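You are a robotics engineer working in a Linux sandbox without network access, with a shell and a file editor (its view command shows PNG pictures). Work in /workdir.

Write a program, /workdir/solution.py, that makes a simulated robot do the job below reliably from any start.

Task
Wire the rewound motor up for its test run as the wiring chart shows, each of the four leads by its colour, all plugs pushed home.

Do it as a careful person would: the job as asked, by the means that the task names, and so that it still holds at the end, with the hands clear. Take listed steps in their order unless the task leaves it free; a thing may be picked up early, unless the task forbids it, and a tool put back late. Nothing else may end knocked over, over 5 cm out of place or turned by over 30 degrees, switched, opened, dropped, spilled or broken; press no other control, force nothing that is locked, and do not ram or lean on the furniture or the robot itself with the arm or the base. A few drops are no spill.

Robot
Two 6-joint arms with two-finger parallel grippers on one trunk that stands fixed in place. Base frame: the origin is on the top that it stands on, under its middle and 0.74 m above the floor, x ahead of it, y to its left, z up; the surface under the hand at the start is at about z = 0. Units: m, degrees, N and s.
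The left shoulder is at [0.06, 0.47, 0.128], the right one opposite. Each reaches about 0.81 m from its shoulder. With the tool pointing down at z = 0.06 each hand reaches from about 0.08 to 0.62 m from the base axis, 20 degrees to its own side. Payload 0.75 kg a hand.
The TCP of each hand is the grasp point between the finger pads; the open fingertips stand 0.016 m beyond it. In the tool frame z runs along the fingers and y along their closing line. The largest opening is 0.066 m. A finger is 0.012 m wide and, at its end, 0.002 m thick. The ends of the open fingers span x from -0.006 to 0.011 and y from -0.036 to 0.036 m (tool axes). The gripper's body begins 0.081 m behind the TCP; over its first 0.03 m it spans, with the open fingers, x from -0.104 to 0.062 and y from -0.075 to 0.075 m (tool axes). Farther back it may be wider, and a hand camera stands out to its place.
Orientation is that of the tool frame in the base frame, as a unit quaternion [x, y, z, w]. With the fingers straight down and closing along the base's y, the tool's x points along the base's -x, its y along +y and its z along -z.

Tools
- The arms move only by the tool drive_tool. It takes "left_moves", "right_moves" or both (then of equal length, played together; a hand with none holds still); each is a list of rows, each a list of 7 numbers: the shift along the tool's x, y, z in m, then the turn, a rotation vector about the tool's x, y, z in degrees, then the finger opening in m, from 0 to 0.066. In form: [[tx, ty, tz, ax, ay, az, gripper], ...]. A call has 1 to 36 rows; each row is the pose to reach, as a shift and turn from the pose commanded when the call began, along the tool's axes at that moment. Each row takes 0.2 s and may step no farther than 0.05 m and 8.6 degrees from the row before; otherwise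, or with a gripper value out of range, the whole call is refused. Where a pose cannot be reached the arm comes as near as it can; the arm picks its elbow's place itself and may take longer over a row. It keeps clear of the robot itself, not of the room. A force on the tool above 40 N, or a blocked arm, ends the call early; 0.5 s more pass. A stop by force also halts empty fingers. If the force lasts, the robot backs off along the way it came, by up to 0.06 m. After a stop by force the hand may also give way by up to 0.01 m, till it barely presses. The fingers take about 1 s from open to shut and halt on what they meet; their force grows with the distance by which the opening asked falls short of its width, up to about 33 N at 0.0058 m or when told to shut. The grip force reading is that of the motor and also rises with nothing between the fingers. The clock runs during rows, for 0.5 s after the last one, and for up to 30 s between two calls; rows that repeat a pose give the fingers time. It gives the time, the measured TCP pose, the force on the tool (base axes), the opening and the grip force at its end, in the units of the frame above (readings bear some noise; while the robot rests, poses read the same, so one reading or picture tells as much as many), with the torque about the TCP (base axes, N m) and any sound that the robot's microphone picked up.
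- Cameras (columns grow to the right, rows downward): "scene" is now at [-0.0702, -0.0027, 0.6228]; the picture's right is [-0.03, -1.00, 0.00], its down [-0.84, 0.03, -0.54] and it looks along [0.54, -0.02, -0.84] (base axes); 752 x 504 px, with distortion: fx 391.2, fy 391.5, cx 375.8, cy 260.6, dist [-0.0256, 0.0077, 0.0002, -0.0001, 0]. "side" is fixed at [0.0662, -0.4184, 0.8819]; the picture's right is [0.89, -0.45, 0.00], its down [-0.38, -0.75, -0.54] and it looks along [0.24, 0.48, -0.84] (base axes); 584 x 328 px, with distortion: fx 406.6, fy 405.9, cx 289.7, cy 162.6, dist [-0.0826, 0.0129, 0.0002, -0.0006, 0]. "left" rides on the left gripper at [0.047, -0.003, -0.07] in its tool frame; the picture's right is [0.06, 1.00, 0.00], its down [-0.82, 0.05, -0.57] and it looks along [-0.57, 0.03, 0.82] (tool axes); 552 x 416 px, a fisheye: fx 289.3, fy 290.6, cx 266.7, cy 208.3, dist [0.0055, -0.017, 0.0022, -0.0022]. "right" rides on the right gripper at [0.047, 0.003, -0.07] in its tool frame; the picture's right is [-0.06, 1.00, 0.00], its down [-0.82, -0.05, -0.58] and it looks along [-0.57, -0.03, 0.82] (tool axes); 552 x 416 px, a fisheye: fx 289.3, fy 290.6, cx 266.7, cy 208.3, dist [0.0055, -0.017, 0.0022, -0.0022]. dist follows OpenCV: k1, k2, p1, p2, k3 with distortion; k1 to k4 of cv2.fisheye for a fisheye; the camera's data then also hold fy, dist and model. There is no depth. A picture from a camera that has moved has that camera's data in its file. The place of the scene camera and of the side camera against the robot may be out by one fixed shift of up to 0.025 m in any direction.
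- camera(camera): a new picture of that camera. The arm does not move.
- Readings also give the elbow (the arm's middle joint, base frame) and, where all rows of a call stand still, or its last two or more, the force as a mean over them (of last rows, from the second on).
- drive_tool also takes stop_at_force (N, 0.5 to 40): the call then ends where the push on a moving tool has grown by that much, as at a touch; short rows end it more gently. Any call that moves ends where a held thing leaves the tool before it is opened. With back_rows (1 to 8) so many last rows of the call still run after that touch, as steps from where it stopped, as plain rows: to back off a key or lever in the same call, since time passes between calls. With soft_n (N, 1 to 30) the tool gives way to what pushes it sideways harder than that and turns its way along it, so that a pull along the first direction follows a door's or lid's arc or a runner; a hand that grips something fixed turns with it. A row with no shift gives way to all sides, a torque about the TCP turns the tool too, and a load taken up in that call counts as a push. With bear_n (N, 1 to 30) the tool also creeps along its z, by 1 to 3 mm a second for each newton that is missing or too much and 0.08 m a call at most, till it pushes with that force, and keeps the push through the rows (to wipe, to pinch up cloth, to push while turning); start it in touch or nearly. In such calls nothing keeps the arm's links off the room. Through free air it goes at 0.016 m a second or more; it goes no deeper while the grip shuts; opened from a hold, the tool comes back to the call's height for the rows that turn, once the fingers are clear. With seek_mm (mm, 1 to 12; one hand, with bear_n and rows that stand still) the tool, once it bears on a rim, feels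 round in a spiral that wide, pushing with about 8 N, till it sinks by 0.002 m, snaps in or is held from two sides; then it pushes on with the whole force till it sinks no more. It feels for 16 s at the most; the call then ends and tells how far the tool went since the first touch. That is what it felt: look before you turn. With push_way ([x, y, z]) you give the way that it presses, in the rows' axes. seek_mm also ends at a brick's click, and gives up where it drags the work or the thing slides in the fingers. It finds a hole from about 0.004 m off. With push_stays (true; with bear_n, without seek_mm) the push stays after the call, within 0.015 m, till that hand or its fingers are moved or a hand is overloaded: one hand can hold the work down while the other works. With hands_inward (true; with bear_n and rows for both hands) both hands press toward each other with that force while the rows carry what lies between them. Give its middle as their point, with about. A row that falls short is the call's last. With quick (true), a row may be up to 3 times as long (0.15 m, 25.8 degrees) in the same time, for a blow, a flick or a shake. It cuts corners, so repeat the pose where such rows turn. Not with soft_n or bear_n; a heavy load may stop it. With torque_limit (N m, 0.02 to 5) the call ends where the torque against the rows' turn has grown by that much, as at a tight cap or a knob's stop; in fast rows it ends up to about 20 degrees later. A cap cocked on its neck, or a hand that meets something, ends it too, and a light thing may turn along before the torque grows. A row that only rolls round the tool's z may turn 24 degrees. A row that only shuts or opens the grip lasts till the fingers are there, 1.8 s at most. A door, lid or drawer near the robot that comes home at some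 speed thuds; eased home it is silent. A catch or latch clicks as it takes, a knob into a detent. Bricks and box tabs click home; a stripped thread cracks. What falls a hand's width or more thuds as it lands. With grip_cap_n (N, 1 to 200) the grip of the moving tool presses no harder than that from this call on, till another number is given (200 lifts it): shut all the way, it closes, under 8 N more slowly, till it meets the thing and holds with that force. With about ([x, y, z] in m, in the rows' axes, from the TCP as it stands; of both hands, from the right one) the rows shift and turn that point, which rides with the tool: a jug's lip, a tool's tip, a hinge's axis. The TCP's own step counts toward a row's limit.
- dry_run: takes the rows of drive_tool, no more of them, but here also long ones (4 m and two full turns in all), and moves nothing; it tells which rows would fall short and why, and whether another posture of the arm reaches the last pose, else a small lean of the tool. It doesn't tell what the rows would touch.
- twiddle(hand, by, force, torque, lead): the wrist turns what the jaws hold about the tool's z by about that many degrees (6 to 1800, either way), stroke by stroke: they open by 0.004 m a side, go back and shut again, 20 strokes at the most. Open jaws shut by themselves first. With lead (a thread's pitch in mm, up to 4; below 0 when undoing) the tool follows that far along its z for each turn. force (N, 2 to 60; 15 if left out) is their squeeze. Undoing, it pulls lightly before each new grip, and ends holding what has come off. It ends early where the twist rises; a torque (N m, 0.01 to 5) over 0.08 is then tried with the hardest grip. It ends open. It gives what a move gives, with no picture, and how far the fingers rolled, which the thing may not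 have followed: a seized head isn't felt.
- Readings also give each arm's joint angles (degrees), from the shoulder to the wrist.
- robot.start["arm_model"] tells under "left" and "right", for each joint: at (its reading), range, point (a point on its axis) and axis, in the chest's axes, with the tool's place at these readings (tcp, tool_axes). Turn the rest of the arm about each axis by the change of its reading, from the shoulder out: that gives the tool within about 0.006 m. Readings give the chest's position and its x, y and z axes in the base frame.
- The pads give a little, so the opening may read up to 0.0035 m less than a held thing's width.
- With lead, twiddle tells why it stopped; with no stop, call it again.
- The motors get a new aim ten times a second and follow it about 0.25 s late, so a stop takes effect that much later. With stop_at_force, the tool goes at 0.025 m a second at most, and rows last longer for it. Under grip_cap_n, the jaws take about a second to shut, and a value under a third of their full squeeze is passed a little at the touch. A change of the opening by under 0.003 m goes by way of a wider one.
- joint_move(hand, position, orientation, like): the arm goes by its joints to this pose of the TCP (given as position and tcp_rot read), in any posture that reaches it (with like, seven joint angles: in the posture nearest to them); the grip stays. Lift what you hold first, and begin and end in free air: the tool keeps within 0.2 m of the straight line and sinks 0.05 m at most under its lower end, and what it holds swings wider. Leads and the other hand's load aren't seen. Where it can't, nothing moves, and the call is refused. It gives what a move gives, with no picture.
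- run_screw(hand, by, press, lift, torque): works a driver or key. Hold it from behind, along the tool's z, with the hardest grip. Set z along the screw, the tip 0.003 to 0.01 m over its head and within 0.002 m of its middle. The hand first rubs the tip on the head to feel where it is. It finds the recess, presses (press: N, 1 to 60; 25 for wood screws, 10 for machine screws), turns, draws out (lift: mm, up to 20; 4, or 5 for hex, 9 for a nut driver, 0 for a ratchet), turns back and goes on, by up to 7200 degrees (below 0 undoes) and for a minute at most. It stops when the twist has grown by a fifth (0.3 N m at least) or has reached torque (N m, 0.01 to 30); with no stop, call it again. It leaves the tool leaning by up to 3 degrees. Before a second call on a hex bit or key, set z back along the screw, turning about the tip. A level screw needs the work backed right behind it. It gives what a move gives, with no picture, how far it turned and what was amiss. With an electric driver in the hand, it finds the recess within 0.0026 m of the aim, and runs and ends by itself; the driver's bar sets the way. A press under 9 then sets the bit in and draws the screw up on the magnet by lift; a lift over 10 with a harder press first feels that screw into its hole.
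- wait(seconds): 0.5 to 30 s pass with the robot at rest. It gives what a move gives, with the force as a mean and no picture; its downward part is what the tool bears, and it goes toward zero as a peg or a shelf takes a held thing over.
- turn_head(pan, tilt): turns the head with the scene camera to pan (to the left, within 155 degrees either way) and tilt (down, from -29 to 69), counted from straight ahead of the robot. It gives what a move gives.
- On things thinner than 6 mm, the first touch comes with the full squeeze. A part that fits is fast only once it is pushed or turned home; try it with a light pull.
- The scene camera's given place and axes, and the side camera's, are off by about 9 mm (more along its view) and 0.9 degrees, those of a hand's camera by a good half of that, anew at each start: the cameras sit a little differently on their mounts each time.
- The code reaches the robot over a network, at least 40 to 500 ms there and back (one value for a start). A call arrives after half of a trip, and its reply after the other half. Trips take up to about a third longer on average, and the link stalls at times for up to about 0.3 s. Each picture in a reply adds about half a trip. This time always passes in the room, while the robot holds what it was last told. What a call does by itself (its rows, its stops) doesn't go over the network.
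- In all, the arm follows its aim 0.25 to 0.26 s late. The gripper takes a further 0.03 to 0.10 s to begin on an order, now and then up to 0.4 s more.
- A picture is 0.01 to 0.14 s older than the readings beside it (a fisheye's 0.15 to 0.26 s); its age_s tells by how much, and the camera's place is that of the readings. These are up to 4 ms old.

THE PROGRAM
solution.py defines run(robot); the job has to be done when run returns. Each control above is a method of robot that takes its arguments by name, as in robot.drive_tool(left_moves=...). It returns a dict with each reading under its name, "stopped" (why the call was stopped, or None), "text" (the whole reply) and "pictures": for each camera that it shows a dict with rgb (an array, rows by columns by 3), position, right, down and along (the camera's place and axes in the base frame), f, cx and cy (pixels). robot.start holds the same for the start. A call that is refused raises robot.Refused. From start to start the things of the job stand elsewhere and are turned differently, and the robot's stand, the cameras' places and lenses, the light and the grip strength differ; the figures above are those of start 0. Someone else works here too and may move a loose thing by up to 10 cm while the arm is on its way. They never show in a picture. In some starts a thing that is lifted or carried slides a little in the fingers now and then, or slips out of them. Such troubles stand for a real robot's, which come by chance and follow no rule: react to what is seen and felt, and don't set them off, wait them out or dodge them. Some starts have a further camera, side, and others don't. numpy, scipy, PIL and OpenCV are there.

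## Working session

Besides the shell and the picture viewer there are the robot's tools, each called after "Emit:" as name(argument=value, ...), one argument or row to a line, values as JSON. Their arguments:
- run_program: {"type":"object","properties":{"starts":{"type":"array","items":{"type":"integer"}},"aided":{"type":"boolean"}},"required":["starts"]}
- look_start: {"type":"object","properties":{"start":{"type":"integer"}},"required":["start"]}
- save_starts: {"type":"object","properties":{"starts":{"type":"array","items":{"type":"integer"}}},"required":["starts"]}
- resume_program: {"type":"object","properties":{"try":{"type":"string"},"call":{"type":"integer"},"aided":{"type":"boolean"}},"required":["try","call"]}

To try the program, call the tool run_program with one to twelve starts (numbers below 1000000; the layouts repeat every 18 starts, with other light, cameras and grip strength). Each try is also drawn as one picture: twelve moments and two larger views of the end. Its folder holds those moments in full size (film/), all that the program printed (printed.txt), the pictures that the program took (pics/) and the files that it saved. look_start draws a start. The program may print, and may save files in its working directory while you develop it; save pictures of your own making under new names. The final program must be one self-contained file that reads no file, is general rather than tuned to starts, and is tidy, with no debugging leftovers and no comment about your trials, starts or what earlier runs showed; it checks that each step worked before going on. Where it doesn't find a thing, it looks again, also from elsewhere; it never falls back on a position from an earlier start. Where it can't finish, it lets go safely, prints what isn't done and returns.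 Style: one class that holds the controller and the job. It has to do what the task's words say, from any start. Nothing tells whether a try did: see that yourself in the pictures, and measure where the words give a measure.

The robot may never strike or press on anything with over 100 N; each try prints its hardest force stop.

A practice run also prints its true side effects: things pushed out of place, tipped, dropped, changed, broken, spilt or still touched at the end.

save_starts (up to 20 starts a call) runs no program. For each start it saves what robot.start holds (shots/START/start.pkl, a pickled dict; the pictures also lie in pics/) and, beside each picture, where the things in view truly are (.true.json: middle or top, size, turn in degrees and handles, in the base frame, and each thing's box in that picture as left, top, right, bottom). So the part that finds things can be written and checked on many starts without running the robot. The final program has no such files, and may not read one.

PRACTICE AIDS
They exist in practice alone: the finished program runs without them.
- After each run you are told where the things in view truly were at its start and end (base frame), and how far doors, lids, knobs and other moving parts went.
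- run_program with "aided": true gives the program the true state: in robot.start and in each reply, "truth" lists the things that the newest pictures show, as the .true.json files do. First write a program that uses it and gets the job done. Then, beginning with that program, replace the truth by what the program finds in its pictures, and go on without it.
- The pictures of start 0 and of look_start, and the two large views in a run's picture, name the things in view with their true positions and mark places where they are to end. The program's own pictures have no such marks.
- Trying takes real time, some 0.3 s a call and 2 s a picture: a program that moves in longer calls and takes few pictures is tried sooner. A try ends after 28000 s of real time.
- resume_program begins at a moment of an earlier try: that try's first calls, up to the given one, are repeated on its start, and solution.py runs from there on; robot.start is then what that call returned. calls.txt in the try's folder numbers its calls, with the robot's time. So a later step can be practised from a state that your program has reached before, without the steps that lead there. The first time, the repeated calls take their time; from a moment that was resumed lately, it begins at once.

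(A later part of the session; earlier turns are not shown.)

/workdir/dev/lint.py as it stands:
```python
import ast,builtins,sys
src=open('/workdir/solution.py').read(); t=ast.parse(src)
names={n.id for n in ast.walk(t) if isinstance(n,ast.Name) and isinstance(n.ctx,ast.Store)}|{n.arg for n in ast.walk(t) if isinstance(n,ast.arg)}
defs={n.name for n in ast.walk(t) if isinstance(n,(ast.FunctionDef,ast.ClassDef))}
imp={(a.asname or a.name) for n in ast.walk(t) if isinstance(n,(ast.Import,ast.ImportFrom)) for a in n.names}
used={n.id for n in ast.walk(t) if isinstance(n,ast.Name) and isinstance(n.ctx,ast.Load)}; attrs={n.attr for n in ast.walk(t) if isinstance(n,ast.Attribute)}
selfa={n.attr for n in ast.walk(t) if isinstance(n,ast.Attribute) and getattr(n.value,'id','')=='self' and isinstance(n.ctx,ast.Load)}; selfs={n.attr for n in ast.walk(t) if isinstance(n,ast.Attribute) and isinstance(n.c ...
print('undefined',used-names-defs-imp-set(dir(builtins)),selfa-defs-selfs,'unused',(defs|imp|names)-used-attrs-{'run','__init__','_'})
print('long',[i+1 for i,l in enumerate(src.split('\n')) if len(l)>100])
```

Emit:
run_program(
  starts=[99000,99001,99002,99003,99004,99005,99006,99007,99008,99009,99010,99011],
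)

```text
start 99000: the program ran to its end; ended at 876 s after 534 calls; force stops 0; side effects: none; picture: runs/046_start99000/film.png
truly, at the start (base frame, m): red test lead middle [0.355, 0.259, 0.003]; red test plug middle [0.259, 0.293, 0.006], turned -110.0 degrees; red test plug middle [0.244, 0.254, 0.006], turned -110.0 degrees; black test lead middle [0.369, 0.363, 0.003]; black test plug middle [0.269, 0.403, 0.006], turned -101.0 degrees; black test plug middle [0.261, 0.362, 0.006], turned -101.0 degrees; yellow test lead middle [0.385, -0.3, 0.003]; yellow test plug middle [0.277, -0.304, 0.006], turned -77.0 degrees; yellow test plug middle [0.287, -0.345, 0.006], turned -77.0 degrees; blue test lead middle [0.241, -0.175, 0.004]; blue test plug middle [0.169, -0.114, 0.006], turned -66.0 degrees; blue test plug middle [0.186, -0.152, 0.006], turned -66.0 degrees; wiring chart middle [0.613, 0.024, 0.133], turned -92.0 degrees
truly, at the end (base frame, m): red test lead middle [0.276, 0.151, 0.07]; red test plug middle [0.285, 0.211, 0.052], turned -89.0 degrees; red test plug middle [0.272, 0.048, 0.052], turned -18.0 degrees; black test lead middle [0.328, 0.124, 0.118]; black test plug middle [0.272, 0.084, 0.052], turned -143.0 degrees; black test plug middle [0.285, 0.169, 0.052], turned -98.0 degrees; yellow test lead middle [0.321, -0.047, 0.121]; yellow test plug middle [0.283, -0.109, 0.052], turned -81.0 degrees; yellow test plug middle [0.272, 0.012, 0.052], turned -12.0 degrees; blue test lead middle [0.26, -0.106, 0.056]; blue test plug middle [0.283, -0.151, 0.052], turned -83.0 degrees; blue test plug middle [0.272, -0.024, 0.052], turned -69.0 degrees; knurled lock nut middle [0.315, 0.58, 0.007], turned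 -90.0 degrees; slot insulator middle [0.231, 0.658, 0.028], turned 0.0 degrees; black shaft collar middle [0.315, 0.65, 0.01], turned -90.0 degrees; insulator peg board middle [0.23, 0.658, 0.012], turned -90.0 degrees
All four leads are wired as the chart shows, and all plugs are home.

start 99001: the program ran to its end; ended at 568 s after 487 calls; force stops 0; side effects: none; picture: runs/046_start99001/film.png
truly, at the start (base frame, m): red test lead middle [0.409, 0.214, 0.003]; red test plug middle [0.317, 0.272, 0.006], turned -111.0 degrees; red test plug middle [0.302, 0.233, 0.006], turned -111.0 degrees; black test lead middle [0.285, 0.269, 0.003]; black test plug middle [0.22, 0.246, 0.006], turned -105.0 degrees; black test plug middle [0.209, 0.206, 0.006], turned -105.0 degrees; yellow test lead middle [0.36, -0.39, 0.003]; yellow test plug middle [0.26, -0.35, 0.006], turned -101.0 degrees; yellow test plug middle [0.252, -0.391, 0.006], turned -101.0 degrees; blue test lead middle [0.257, -0.297, 0.003]; blue test plug middle [0.161, -0.246, 0.006], turned -106.0 degrees; blue test plug middle [0.149, -0.287, 0.006], turned -107.0 degrees; wiring chart middle [0.613, 0.004, 0.133], turned -90.0 degrees
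truly, at the end (base frame, m): red test lead middle [0.311, 0.076, 0.109]; red test plug middle [0.285, 0.161, 0.052], turned -96.0 degrees; red test plug middle [0.272, -0.002, 0.052], turned -35.0 degrees; black test lead middle [0.231, 0.103, 0.083]; black test plug middle [0.285, 0.119, 0.052], turned -94.0 degrees; black test plug middle [0.272, 0.034, 0.052], turned 33.0 degrees; yellow test lead middle [0.303, -0.098, 0.138]; yellow test plug middle [0.283, -0.159, 0.052], turned -85.0 degrees; yellow test plug middle [0.272, -0.038, 0.052], turned -24.0 degrees; blue test lead middle [0.3, -0.138, 0.137]; blue test plug middle [0.283, -0.201, 0.052], turned -82.0 degrees; blue test plug middle [0.272, -0.074, 0.052], turned -18.0 degrees; knurled lock nut middle [0.315, 0.53, 0.007], turned -90.0 degrees; slot insulator middle [0.231, 0.608, 0.028], turned 0.0 degrees; black shaft collar middle [0.315, 0.6, 0.01], turned -90.0 degrees; insulator peg board middle [0.23, 0.608, 0.012], turned -90.0 degrees
All four leads are wired as the chart shows, and all plugs are home.

start 99002: the program ran to its end; ended at 720 s after 450 calls; force stops 0; side effects: none; picture: runs/046_start99002/film.png
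truly, at the start (base frame, m): red test lead middle [0.229, 0.306, 0.006]; red test plug middle [0.13, 0.261, 0.006], turned -56.0 degrees; red test plug middle [0.154, 0.227, 0.006], turned -56.0 degrees; black test lead middle [0.336, 0.262, 0.003]; black test plug middle [0.239, 0.296, 0.006], turned -111.0 degrees; black test plug middle [0.225, 0.257, 0.006], turned -111.0 degrees; yellow test lead middle [0.371, -0.295, 0.003]; yellow test plug middle [0.263, -0.297, 0.006], turned -78.0 degrees; yellow test plug middle [0.271, -0.338, 0.006], turned -78.0 degrees; blue test lead middle [0.202, -0.086, 0.008]; blue test plug middle [0.122, -0.14, 0.006], turned -55.0 degrees; blue test plug middle [0.146, -0.174, 0.006], turned -55.0 degrees; wiring chart middle [0.609, -0.007, 0.133], turned -89.0 degrees
truly, at the end (base frame, m): red test lead middle [0.306, 0.13, 0.121]; red test plug middle [0.272, 0.048, 0.052], turned -178.0 degrees; red test plug middle [0.285, 0.211, 0.052], turned -90.0 degrees; black test lead middle [0.303, 0.129, 0.141]; black test plug middle [0.285, 0.169, 0.052], turned -98.0 degrees; black test plug middle [0.272, 0.084, 0.052], turned -35.0 degrees; yellow test lead middle [0.295, -0.049, 0.14]; yellow test plug middle [0.283, -0.109, 0.052], turned -82.0 degrees; yellow test plug middle [0.272, 0.012, 0.052], turned -15.0 degrees; blue test lead middle [0.308, -0.076, 0.113]; blue test plug middle [0.283, -0.151, 0.052], turned -71.0 degrees; blue test plug middle [0.272, -0.024, 0.052], turned 31.0 degrees; knurled lock nut middle [0.315, 0.58, 0.007], turned -90.0 degrees; slot insulator middle [0.231, 0.624, 0.028], turned 0.0 degrees; slot insulator middle [0.231, 0.658, 0.028], turned 0.0 degrees; black shaft collar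 middle [0.315, 0.65, 0.01], turned -90.0 degrees
All four leads are wired as the chart shows, and all plugs are home.

start 99003: the program ran to its end; ended at 721 s after 408 calls; force stops 0; side effects: none; picture: runs/046_start99003/film.png
truly, at the start (base frame, m): red test lead middle [0.47, 0.285, 0.003]; red test plug middle [0.361, 0.294, 0.006], turned -83.0 degrees; red test plug middle [0.366, 0.252, 0.006], turned -83.0 degrees; black test lead middle [0.384, 0.354, 0.003]; black test plug middle [0.29, 0.407, 0.006], turned -108.0 degrees; black test plug middle [0.277, 0.368, 0.006], turned -108.0 degrees; yellow test lead middle [0.243, -0.226, 0.003]; yellow test plug middle [0.135, -0.214, 0.006], turned -55.0 degrees; yellow test plug middle [0.159, -0.249, 0.006], turned -55.0 degrees; blue test lead middle [0.211, -0.144, 0.003]; blue test plug middle [0.131, -0.091, 0.006], turned -68.0 degrees; blue test plug middle [0.146, -0.13, 0.006], turned -68.0 degrees; wiring chart middle [0.612, -0.001, 0.133], turned -92.0 degrees
truly, at the end (base frame, m): red test lead middle [0.313, 0.126, 0.098]; red test plug middle [0.285, 0.211, 0.052], turned -84.0 degrees; red test plug middle [0.272, 0.048, 0.052], turned -14.0 degrees; black test lead middle [0.312, 0.122, 0.139]; black test plug middle [0.272, 0.084, 0.052], turned -150.0 degrees; black test plug middle [0.285, 0.169, 0.052], turned -97.0 degrees; yellow test lead middle [0.312, -0.041, 0.129]; yellow test plug middle [0.283, -0.109, 0.052], turned -82.0 degrees; yellow test plug middle [0.272, 0.012, 0.052], turned -25.0 degrees; blue test lead middle [0.265, -0.123, 0.08]; blue test plug middle [0.272, -0.024, 0.052], turned -104.0 degrees; blue test plug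 middle [0.283, -0.151, 0.052], turned -82.0 degrees; slot insulator middle [0.231, 0.59, 0.028], turned 0.0 degrees; knurled lock nut middle [0.315, 0.58, 0.007], turned -90.0 degrees; slot insulator middle [0.231, 0.624, 0.028], turned 0.0 degrees; slot insulator middle [0.231, 0.658, 0.028], turned 0.0 degrees
All four leads are wired as the chart shows, and all plugs are home.

start 99004: the program ran to its end; ended at 488 s after 376 calls; force stops 0; side effects: none; picture: runs/046_start99004/film.png
truly, at the start (base frame, m): red test lead middle [0.28, 0.311, 0.004]; red test plug middle [0.172, 0.323, 0.006], turned -88.0 degrees; red test plug middle [0.175, 0.282, 0.006], turned -85.0 degrees; black test lead middle [0.347, 0.36, 0.003]; black test plug middle [0.259, 0.432, 0.006], turned -122.0 degrees; black test plug middle [0.255, 0.397, 0.006], turned -127.0 degrees; yellow test lead middle [0.303, -0.319, 0.003]; yellow test plug middle [0.195, -0.33, 0.006], turned -73.0 degrees; yellow test plug middle [0.207, -0.37, 0.006], turned -73.0 degrees; blue test lead middle [0.171, -0.158, 0.003]; blue test plug middle [0.098, -0.096, 0.006], turned -70.0 degrees; blue test plug middle [0.112, -0.135, 0.006], turned -70.0 degrees; wiring chart middle [0.571, -0.007, 0.133], turned -90.0 degrees; slot insulator middle [0.181, 0.556, 0.028], turned 0.0 degrees
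truly, at the end (base frame, m): red test lead middle [0.262, 0.126, 0.099]; red test plug middle [0.235, 0.211, 0.052], turned -87.0 degrees; red test plug middle [0.222, 0.048, 0.052], turned -38.0 degrees; black test lead middle [0.259, 0.122, 0.141]; black test plug middle [0.222, 0.084, 0.052], turned -148.0 degrees; black test plug middle [0.235, 0.169, 0.052], turned -103.0 degrees; yellow test lead middle [0.256, -0.047, 0.134]; yellow test plug middle [0.233, -0.109, 0.052], turned -81.0 degrees; yellow test plug middle [0.222, 0.012, 0.052], turned 4.0 degrees; blue test lead middle [0.255, -0.081, 0.127]; blue test plug middle [0.233, -0.151, 0.052], turned -79.0 degrees; blue test plug middle [0.222, -0.024, 0.052], turned -101.0 degrees; slot insulator middle [0.181, 0.556, 0.028], turned 0.0 degrees; knurled lock nut middle [0.265, 0.58, 0.007], turned -90.0 degrees; slot insulator middle [0.181, 0.59, 0.028], turned 0.0 degrees; insulator peg board middle [0.18, 0.658, 0.012], turned -90.0 degrees
All four leads are wired as the chart shows, and all plugs are home.

start 99005: the program ran to its end; ended at 550 s after 363 calls; force stops 0; side effects: none; picture: runs/046_start99005/film.png
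truly, at the start (base frame, m): red test lead middle [0.281, 0.315, 0.003]; red test plug middle [0.173, 0.325, 0.006], turned -84.0 degrees; red test plug middle [0.177, 0.283, 0.006], turned -84.0 degrees; black test lead middle [0.327, 0.423, 0.003]; black test plug middle [0.218, 0.424, 0.006], turned -80.0 degrees; black test plug middle [0.226, 0.383, 0.006], turned -80.0 degrees; yellow test lead middle [0.402, -0.435, 0.003]; yellow test plug middle [0.328, -0.356, 0.006], turned -126.0 degrees; yellow test plug middle [0.303, -0.389, 0.006], turned -126.0 degrees; blue test lead middle [0.334, -0.204, 0.003]; blue test plug middle [0.224, -0.198, 0.006], turned -74.0 degrees; blue test plug middle [0.236, -0.238, 0.006], turned -74.0 degrees; wiring chart middle [0.614, -0.029, 0.133], turned -90.0 degrees
truly, at the end (base frame, m): red test lead middle [0.311, 0.126, 0.119]; red test plug middle [0.272, 0.048, 0.052], turned -161.0 degrees; red test plug middle [0.285, 0.211, 0.052], turned -95.0 degrees; black test lead middle [0.31, 0.123, 0.14]; black test plug middle [0.272, 0.084, 0.052], turned -150.0 degrees; black test plug middle [0.285, 0.169, 0.052], turned -97.0 degrees; yellow test lead middle [0.305, -0.047, 0.136]; yellow test plug middle [0.283, -0.109, 0.052], turned -82.0 degrees; yellow test plug middle [0.272, 0.012, 0.052], turned -11.0 degrees; blue test lead middle [0.302, -0.083, 0.135]; blue test plug middle [0.283, -0.151, 0.052], turned -85.0 degrees; blue test plug middle [0.272, -0.024, 0.052], turned -12.0 degrees; slot insulator middle [0.231, 0.59, 0.028], turned 0.0 degrees; knurled lock nut middle [0.315, 0.58, 0.007], turned -90.0 degrees; slot insulator middle [0.231, 0.624, 0.028], turned 0.0 degrees; slot insulator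 middle [0.231, 0.658, 0.028], turned 0.0 degrees
All four leads are wired as the chart shows, and all plugs are home.

start 99006: the program ran to its end; ended at 506 s after 388 calls; force stops 0; side effects: none; picture: runs/046_start99006/film.png
truly, at the start (base frame, m): red test lead middle [0.413, 0.247, 0.003]; red test plug middle [0.334, 0.319, 0.006], turned -126.0 degrees; red test plug middle [0.31, 0.285, 0.006], turned -126.0 degrees; black test lead middle [0.347, 0.415, 0.003]; black test plug middle [0.24, 0.427, 0.006], turned -85.0 degrees; black test plug middle [0.243, 0.386, 0.006], turned -85.0 degrees; yellow test lead middle [0.469, -0.358, 0.003]; yellow test plug middle [0.369, -0.317, 0.006], turned -101.0 degrees; yellow test plug middle [0.361, -0.358, 0.006], turned -101.0 degrees; blue test lead middle [0.297, -0.239, 0.003]; blue test plug middle [0.221, -0.162, 0.006], turned -124.0 degrees; blue test plug middle [0.197, -0.197, 0.006], turned -124.0 degrees; wiring chart middle [0.613, 0.024, 0.133], turned -89.0 degrees
truly, at the end (base frame, m): red test lead middle [0.311, 0.128, 0.103]; red test plug middle [0.285, 0.211, 0.052], turned -95.0 degrees; red test plug middle [0.272, 0.048, 0.052], turned -37.0 degrees; black test lead middle [0.312, 0.122, 0.139]; black test plug middle [0.272, 0.084, 0.052], turned -143.0 degrees; black test plug middle [0.285, 0.169, 0.052], turned -102.0 degrees; yellow test lead middle [0.308, -0.047, 0.133]; yellow test plug middle [0.283, -0.109, 0.052], turned -83.0 degrees; yellow test plug middle [0.272, 0.012, 0.052], turned -15.0 degrees; blue test lead middle [0.311, -0.085, 0.118]; blue test plug middle [0.272, -0.024, 0.052], turned -138.0 degrees; blue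 test plug middle [0.283, -0.151, 0.052], turned -94.0 degrees; slot insulator middle [0.231, 0.556, 0.028], turned 0.0 degrees; slot insulator middle [0.231, 0.59, 0.028], turned 0.0 degrees; knurled lock nut middle [0.315, 0.58, 0.007], turned -90.0 degrees; slot insulator middle [0.231, 0.624, 0.028], turned 0.0 degrees
All four leads are wired as the chart shows, and all plugs are home.

start 99007: the program ran to its end; ended at 1175 s after 800 calls; force stops 0; side effects: none; picture: runs/046_start99007/film.png
truly, at the start (base frame, m): red test lead middle [0.224, 0.237, 0.004]; red test plug middle [0.156, 0.228, 0.006], turned -118.0 degrees; red test plug middle [0.136, 0.191, 0.006], turned -118.0 degrees; black test lead middle [0.314, 0.311, 0.003]; black test plug middle [0.208, 0.288, 0.006], turned -67.0 degrees; black test plug middle [0.225, 0.249, 0.006], turned -67.0 degrees; yellow test lead middle [0.438, -0.281, 0.003]; yellow test plug middle [0.341, -0.331, 0.006], turned -52.0 degrees; yellow test plug middle [0.367, -0.364, 0.006], turned -52.0 degrees; blue test lead middle [0.382, -0.225, 0.003]; blue test plug middle [0.286, -0.227, 0.006], turned -56.0 degrees; blue test plug middle [0.309, -0.262, 0.006], turned -56.0 degrees; wiring chart middle [0.613, -0.027, 0.133], turned -90.0 degrees
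truly, at the end (base frame, m): red test lead middle [0.283, 0.145, 0.071]; red test plug middle [0.272, 0.048, 0.052], turned -174.0 degrees; red test plug middle [0.285, 0.211, 0.052], turned -107.0 degrees; black test lead middle [0.29, 0.164, 0.075]; black test plug middle [0.272, 0.084, 0.052], turned -125.0 degrees; black test plug middle [0.285, 0.169, 0.052], turned 64.0 degrees; yellow test lead middle [0.308, -0.047, 0.134]; yellow test plug middle [0.283, -0.109, 0.052], turned -77.0 degrees; yellow test plug middle [0.272, 0.012, 0.052], turned -26.0 degrees; blue test lead middle [0.278, -0.055, 0.133]; blue test plug middle [0.283, -0.151, 0.052], turned -95.0 degrees; blue test plug middle [0.272, -0.024, 0.052], turned 83.0 degrees; knurled lock nut middle [0.315, 0.58, 0.007], turned -90.0 degrees; slot insulator middle [0.231, 0.658, 0.028], turned 0.0 degrees; black shaft collar middle [0.315, 0.65, 0.01], turned -90.0 degrees; insulator peg board middle [0.23, 0.658, 0.012], turned -90.0 degrees
All four leads are wired as the chart shows, and all plugs are home.

start 99008: the program ran to its end; ended at 569 s after 380 calls; force stops 0; side effects: none; picture: runs/046_start99008/film.png
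truly, at the start (base frame, m): red test lead middle [0.418, 0.331, 0.003]; red test plug middle [0.311, 0.317, 0.006], turned -71.0 degrees; red test plug middle [0.323, 0.277, 0.006], turned -72.0 degrees; black test lead middle [0.278, 0.313, 0.003]; black test plug middle [0.172, 0.331, 0.006], turned -88.0 degrees; black test plug middle [0.173, 0.289, 0.006], turned -88.0 degrees; yellow test lead middle [0.399, -0.353, 0.003]; yellow test plug middle [0.302, -0.305, 0.006], turned -106.0 degrees; yellow test plug middle [0.29, -0.345, 0.006], turned -106.0 degrees; blue test lead middle [0.223, -0.263, 0.003]; blue test plug middle [0.146, -0.187, 0.006], turned -123.0 degrees; blue test plug middle [0.123, -0.222, 0.006], turned -123.0 degrees; wiring chart middle [0.562, 0.015, 0.133], turned -89.0 degrees
truly, at the end (base frame, m): red test lead middle [0.261, 0.126, 0.102]; red test plug middle [0.235, 0.211, 0.052], turned -96.0 degrees; red test plug middle [0.222, 0.048, 0.052], turned -37.0 degrees; black test lead middle [0.271, 0.126, 0.128]; black test plug middle [0.235, 0.169, 0.052], turned -97.0 degrees; black test plug middle [0.222, 0.084, 0.052], turned -49.0 degrees; yellow test lead middle [0.272, -0.043, 0.116]; yellow test plug middle [0.233, -0.109, 0.052], turned -81.0 degrees; yellow test plug middle [0.222, 0.012, 0.052], turned -32.0 degrees; blue test lead middle [0.265, -0.086, 0.11]; blue test plug middle [0.222, -0.024, 0.052], turned -147.0 degrees; blue test plug middle [0.233, -0.151, 0.052], turned -85.0 degrees; slot insulator middle [0.181, 0.556, 0.028], turned 0.0 degrees; knurled lock nut middle [0.265, 0.58, 0.007], turned -90.0 degrees; slot insulator middle [0.181, 0.59, 0.028], turned 0.0 degrees; slot insulator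 middle [0.181, 0.624, 0.028], turned 0.0 degrees
All four leads are wired as the chart shows, and all plugs are home.

start 99009: the program ran to its end; ended at 606 s after 381 calls; force stops 0; side effects: none; picture: runs/046_start99009/film.png
truly, at the start (base frame, m): red test lead middle [0.425, 0.264, 0.003]; red test plug middle [0.324, 0.302, 0.006], turned -99.0 degrees; red test plug middle [0.317, 0.261, 0.006], turned -99.0 degrees; black test lead middle [0.276, 0.328, 0.003]; black test plug middle [0.185, 0.359, 0.006], turned -118.0 degrees; black test plug middle [0.165, 0.322, 0.006], turned -118.0 degrees; yellow test lead middle [0.459, -0.4, 0.003]; yellow test plug middle [0.384, -0.321, 0.006], turned -125.0 degrees; yellow test plug middle [0.36, -0.356, 0.006], turned -125.0 degrees; blue test lead middle [0.289, -0.201, 0.003]; blue test plug middle [0.179, -0.19, 0.006], turned -72.0 degrees; blue test plug middle [0.192, -0.23, 0.006], turned -72.0 degrees; wiring chart middle [0.609, 0.036, 0.133], turned -90.0 degrees
truly, at the end (base frame, m): red test lead middle [0.311, 0.126, 0.107]; red test plug middle [0.285, 0.211, 0.052], turned -85.0 degrees; red test plug middle [0.272, 0.048, 0.052], turned -38.0 degrees; black test lead middle [0.285, 0.116, 0.148]; black test plug middle [0.272, 0.084, 0.052], turned -93.0 degrees; black test plug middle [0.285, 0.169, 0.052], turned -97.0 degrees; yellow test lead middle [0.308, -0.047, 0.134]; yellow test plug middle [0.283, -0.109, 0.052], turned -84.0 degrees; yellow test plug middle [0.272, 0.012, 0.052], turned -7.0 degrees; blue test lead middle [0.263, -0.117, 0.063]; blue test plug middle [0.283, -0.151, 0.052], turned -79.0 degrees; blue test plug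 middle [0.272, -0.024, 0.052], turned -73.0 degrees; slot insulator middle [0.231, 0.556, 0.028], turned 0.0 degrees; slot insulator middle [0.231, 0.59, 0.028], turned 0.0 degrees; knurled lock nut middle [0.315, 0.58, 0.007], turned -90.0 degrees; slot insulator middle [0.231, 0.624, 0.028], turned 0.0 degrees
All four leads are wired as the chart shows, and all plugs are home.

start 99010: the program ran to its end; ended at 591 s after 449 calls; force stops 0; side effects: none; picture: runs/046_start99010/film.png
truly, at the start (base frame, m): red test lead middle [0.362, 0.214, 0.003]; red test plug middle [0.262, 0.236, 0.006], turned -103.0 degrees; red test plug middle [0.253, 0.196, 0.006], turned -103.0 degrees; black test lead middle [0.276, 0.281, 0.003]; black test plug middle [0.181, 0.333, 0.006], turned -108.0 degrees; black test plug middle [0.168, 0.293, 0.006], turned -108.0 degrees; yellow test lead middle [0.363, -0.439, 0.003]; yellow test plug middle [0.264, -0.393, 0.006], turned -104.0 degrees; yellow test plug middle [0.254, -0.434, 0.006], turned -104.0 degrees; blue test lead middle [0.465, -0.326, 0.003]; blue test plug middle [0.368, -0.278, 0.006], turned -105.0 degrees; blue test plug middle [0.357, -0.319, 0.006], turned -105.0 degrees; wiring chart middle [0.619, -0.02, 0.133], turned -90.0 degrees
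truly, at the end (base frame, m): red test lead middle [0.289, 0.114, 0.077]; red test plug middle [0.285, 0.161, 0.052], turned -89.0 degrees; red test plug middle [0.272, -0.002, 0.052], turned -57.0 degrees; black test lead middle [0.306, 0.074, 0.142]; black test plug middle [0.272, 0.034, 0.052], turned -161.0 degrees; black test plug middle [0.285, 0.119, 0.052], turned -97.0 degrees; yellow test lead middle [0.305, -0.098, 0.137]; yellow test plug middle [0.283, -0.159, 0.052], turned -83.0 degrees; yellow test plug middle [0.272, -0.038, 0.052], turned -25.0 degrees; blue test lead middle [0.306, -0.137, 0.134]; blue test plug middle [0.283, -0.201, 0.052], turned -83.0 degrees; blue test plug middle [0.272, -0.074, 0.052], turned -27.0 degrees; slot insulator middle [0.231, 0.506, 0.028], turned 0.0 degrees; black shaft collar middle [0.315, 0.6, 0.01], turned -90.0 degrees; insulator peg board middle [0.23, 0.608, 0.012], turned -90.0 degrees; green index plate middle [0.32, 0.68, 0.005], turned -90.0 degrees
All four leads are wired as the chart shows, and all plugs are home.

start 99011: the program ran to its end; ended at 583 s after 469 calls; force stops 0; side effects: none; picture: runs/046_start99011/film.png
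truly, at the start (base frame, m): red test lead middle [0.232, 0.129, 0.003]; red test plug middle [0.166, 0.1, 0.006], turned -101.0 degrees; red test plug middle [0.158, 0.059, 0.006], turned -101.0 degrees; black test lead middle [0.283, 0.3, 0.003]; black test plug middle [0.176, 0.287, 0.006], turned -72.0 degrees; black test plug middle [0.188, 0.247, 0.006], turned -72.0 degrees; yellow test lead middle [0.484, -0.398, 0.003]; yellow test plug middle [0.376, -0.391, 0.006], turned -82.0 degrees; yellow test plug middle [0.382, -0.433, 0.006], turned -82.0 degrees; blue test lead middle [0.237, -0.334, 0.003]; blue test plug middle [0.147, -0.274, 0.006], turned -112.0 degrees; blue test plug middle [0.131, -0.313, 0.006], turned -112.0 degrees; wiring chart middle [0.611, 0.046, 0.133], turned -88.0 degrees; slot insulator middle [0.231, 0.456, 0.028], turned 0.0 degrees
truly, at the end (base frame, m): red test lead middle [0.266, 0.055, 0.07]; red test plug middle [0.285, 0.111, 0.052], turned -97.0 degrees; red test plug middle [0.272, -0.052, 0.052], turned -91.0 degrees; black test lead middle [0.306, 0.023, 0.142]; black test plug middle [0.272, -0.016, 0.052], turned -164.0 degrees; black test plug middle [0.285, 0.069, 0.052], turned -91.0 degrees; yellow test lead middle [0.31, -0.147, 0.132]; yellow test plug middle [0.283, -0.209, 0.052], turned -87.0 degrees; yellow test plug middle [0.272, -0.088, 0.052], turned -20.0 degrees; blue test lead middle [0.3, -0.187, 0.136]; blue test plug middle [0.283, -0.251, 0.052], turned -83.0 degrees; blue test plug middle [0.272, -0.124, 0.052], turned -16.0 degrees; slot insulator middle [0.231, 0.456, 0.028], turned 0.0 degrees; slot insulator middle [0.231, 0.49, 0.028], turned 0.0 degrees; knurled lock nut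 middle [0.315, 0.48, 0.007], turned -90.0 degrees; slot insulator middle [0.231, 0.524, 0.028], turned 0.0 degrees
All four leads are wired as the chart shows, and all plugs are home.
```

```bash
cd /workdir && cmp solution.py dev/final_045.py && echo same && wc -l solution.py && python3 dev/lint.py; ls runs | tail -15
```

```text
same
1661 solution.py
undefined set() set() unused set()
long []
044_start81
044_start84
045_start63016
046_start99000
046_start99001
046_start99002
046_start99003
046_start99004
046_start99005
046_start99006
046_start99007
046_start99008
046_start99009
046_start99010
046_start99011
```

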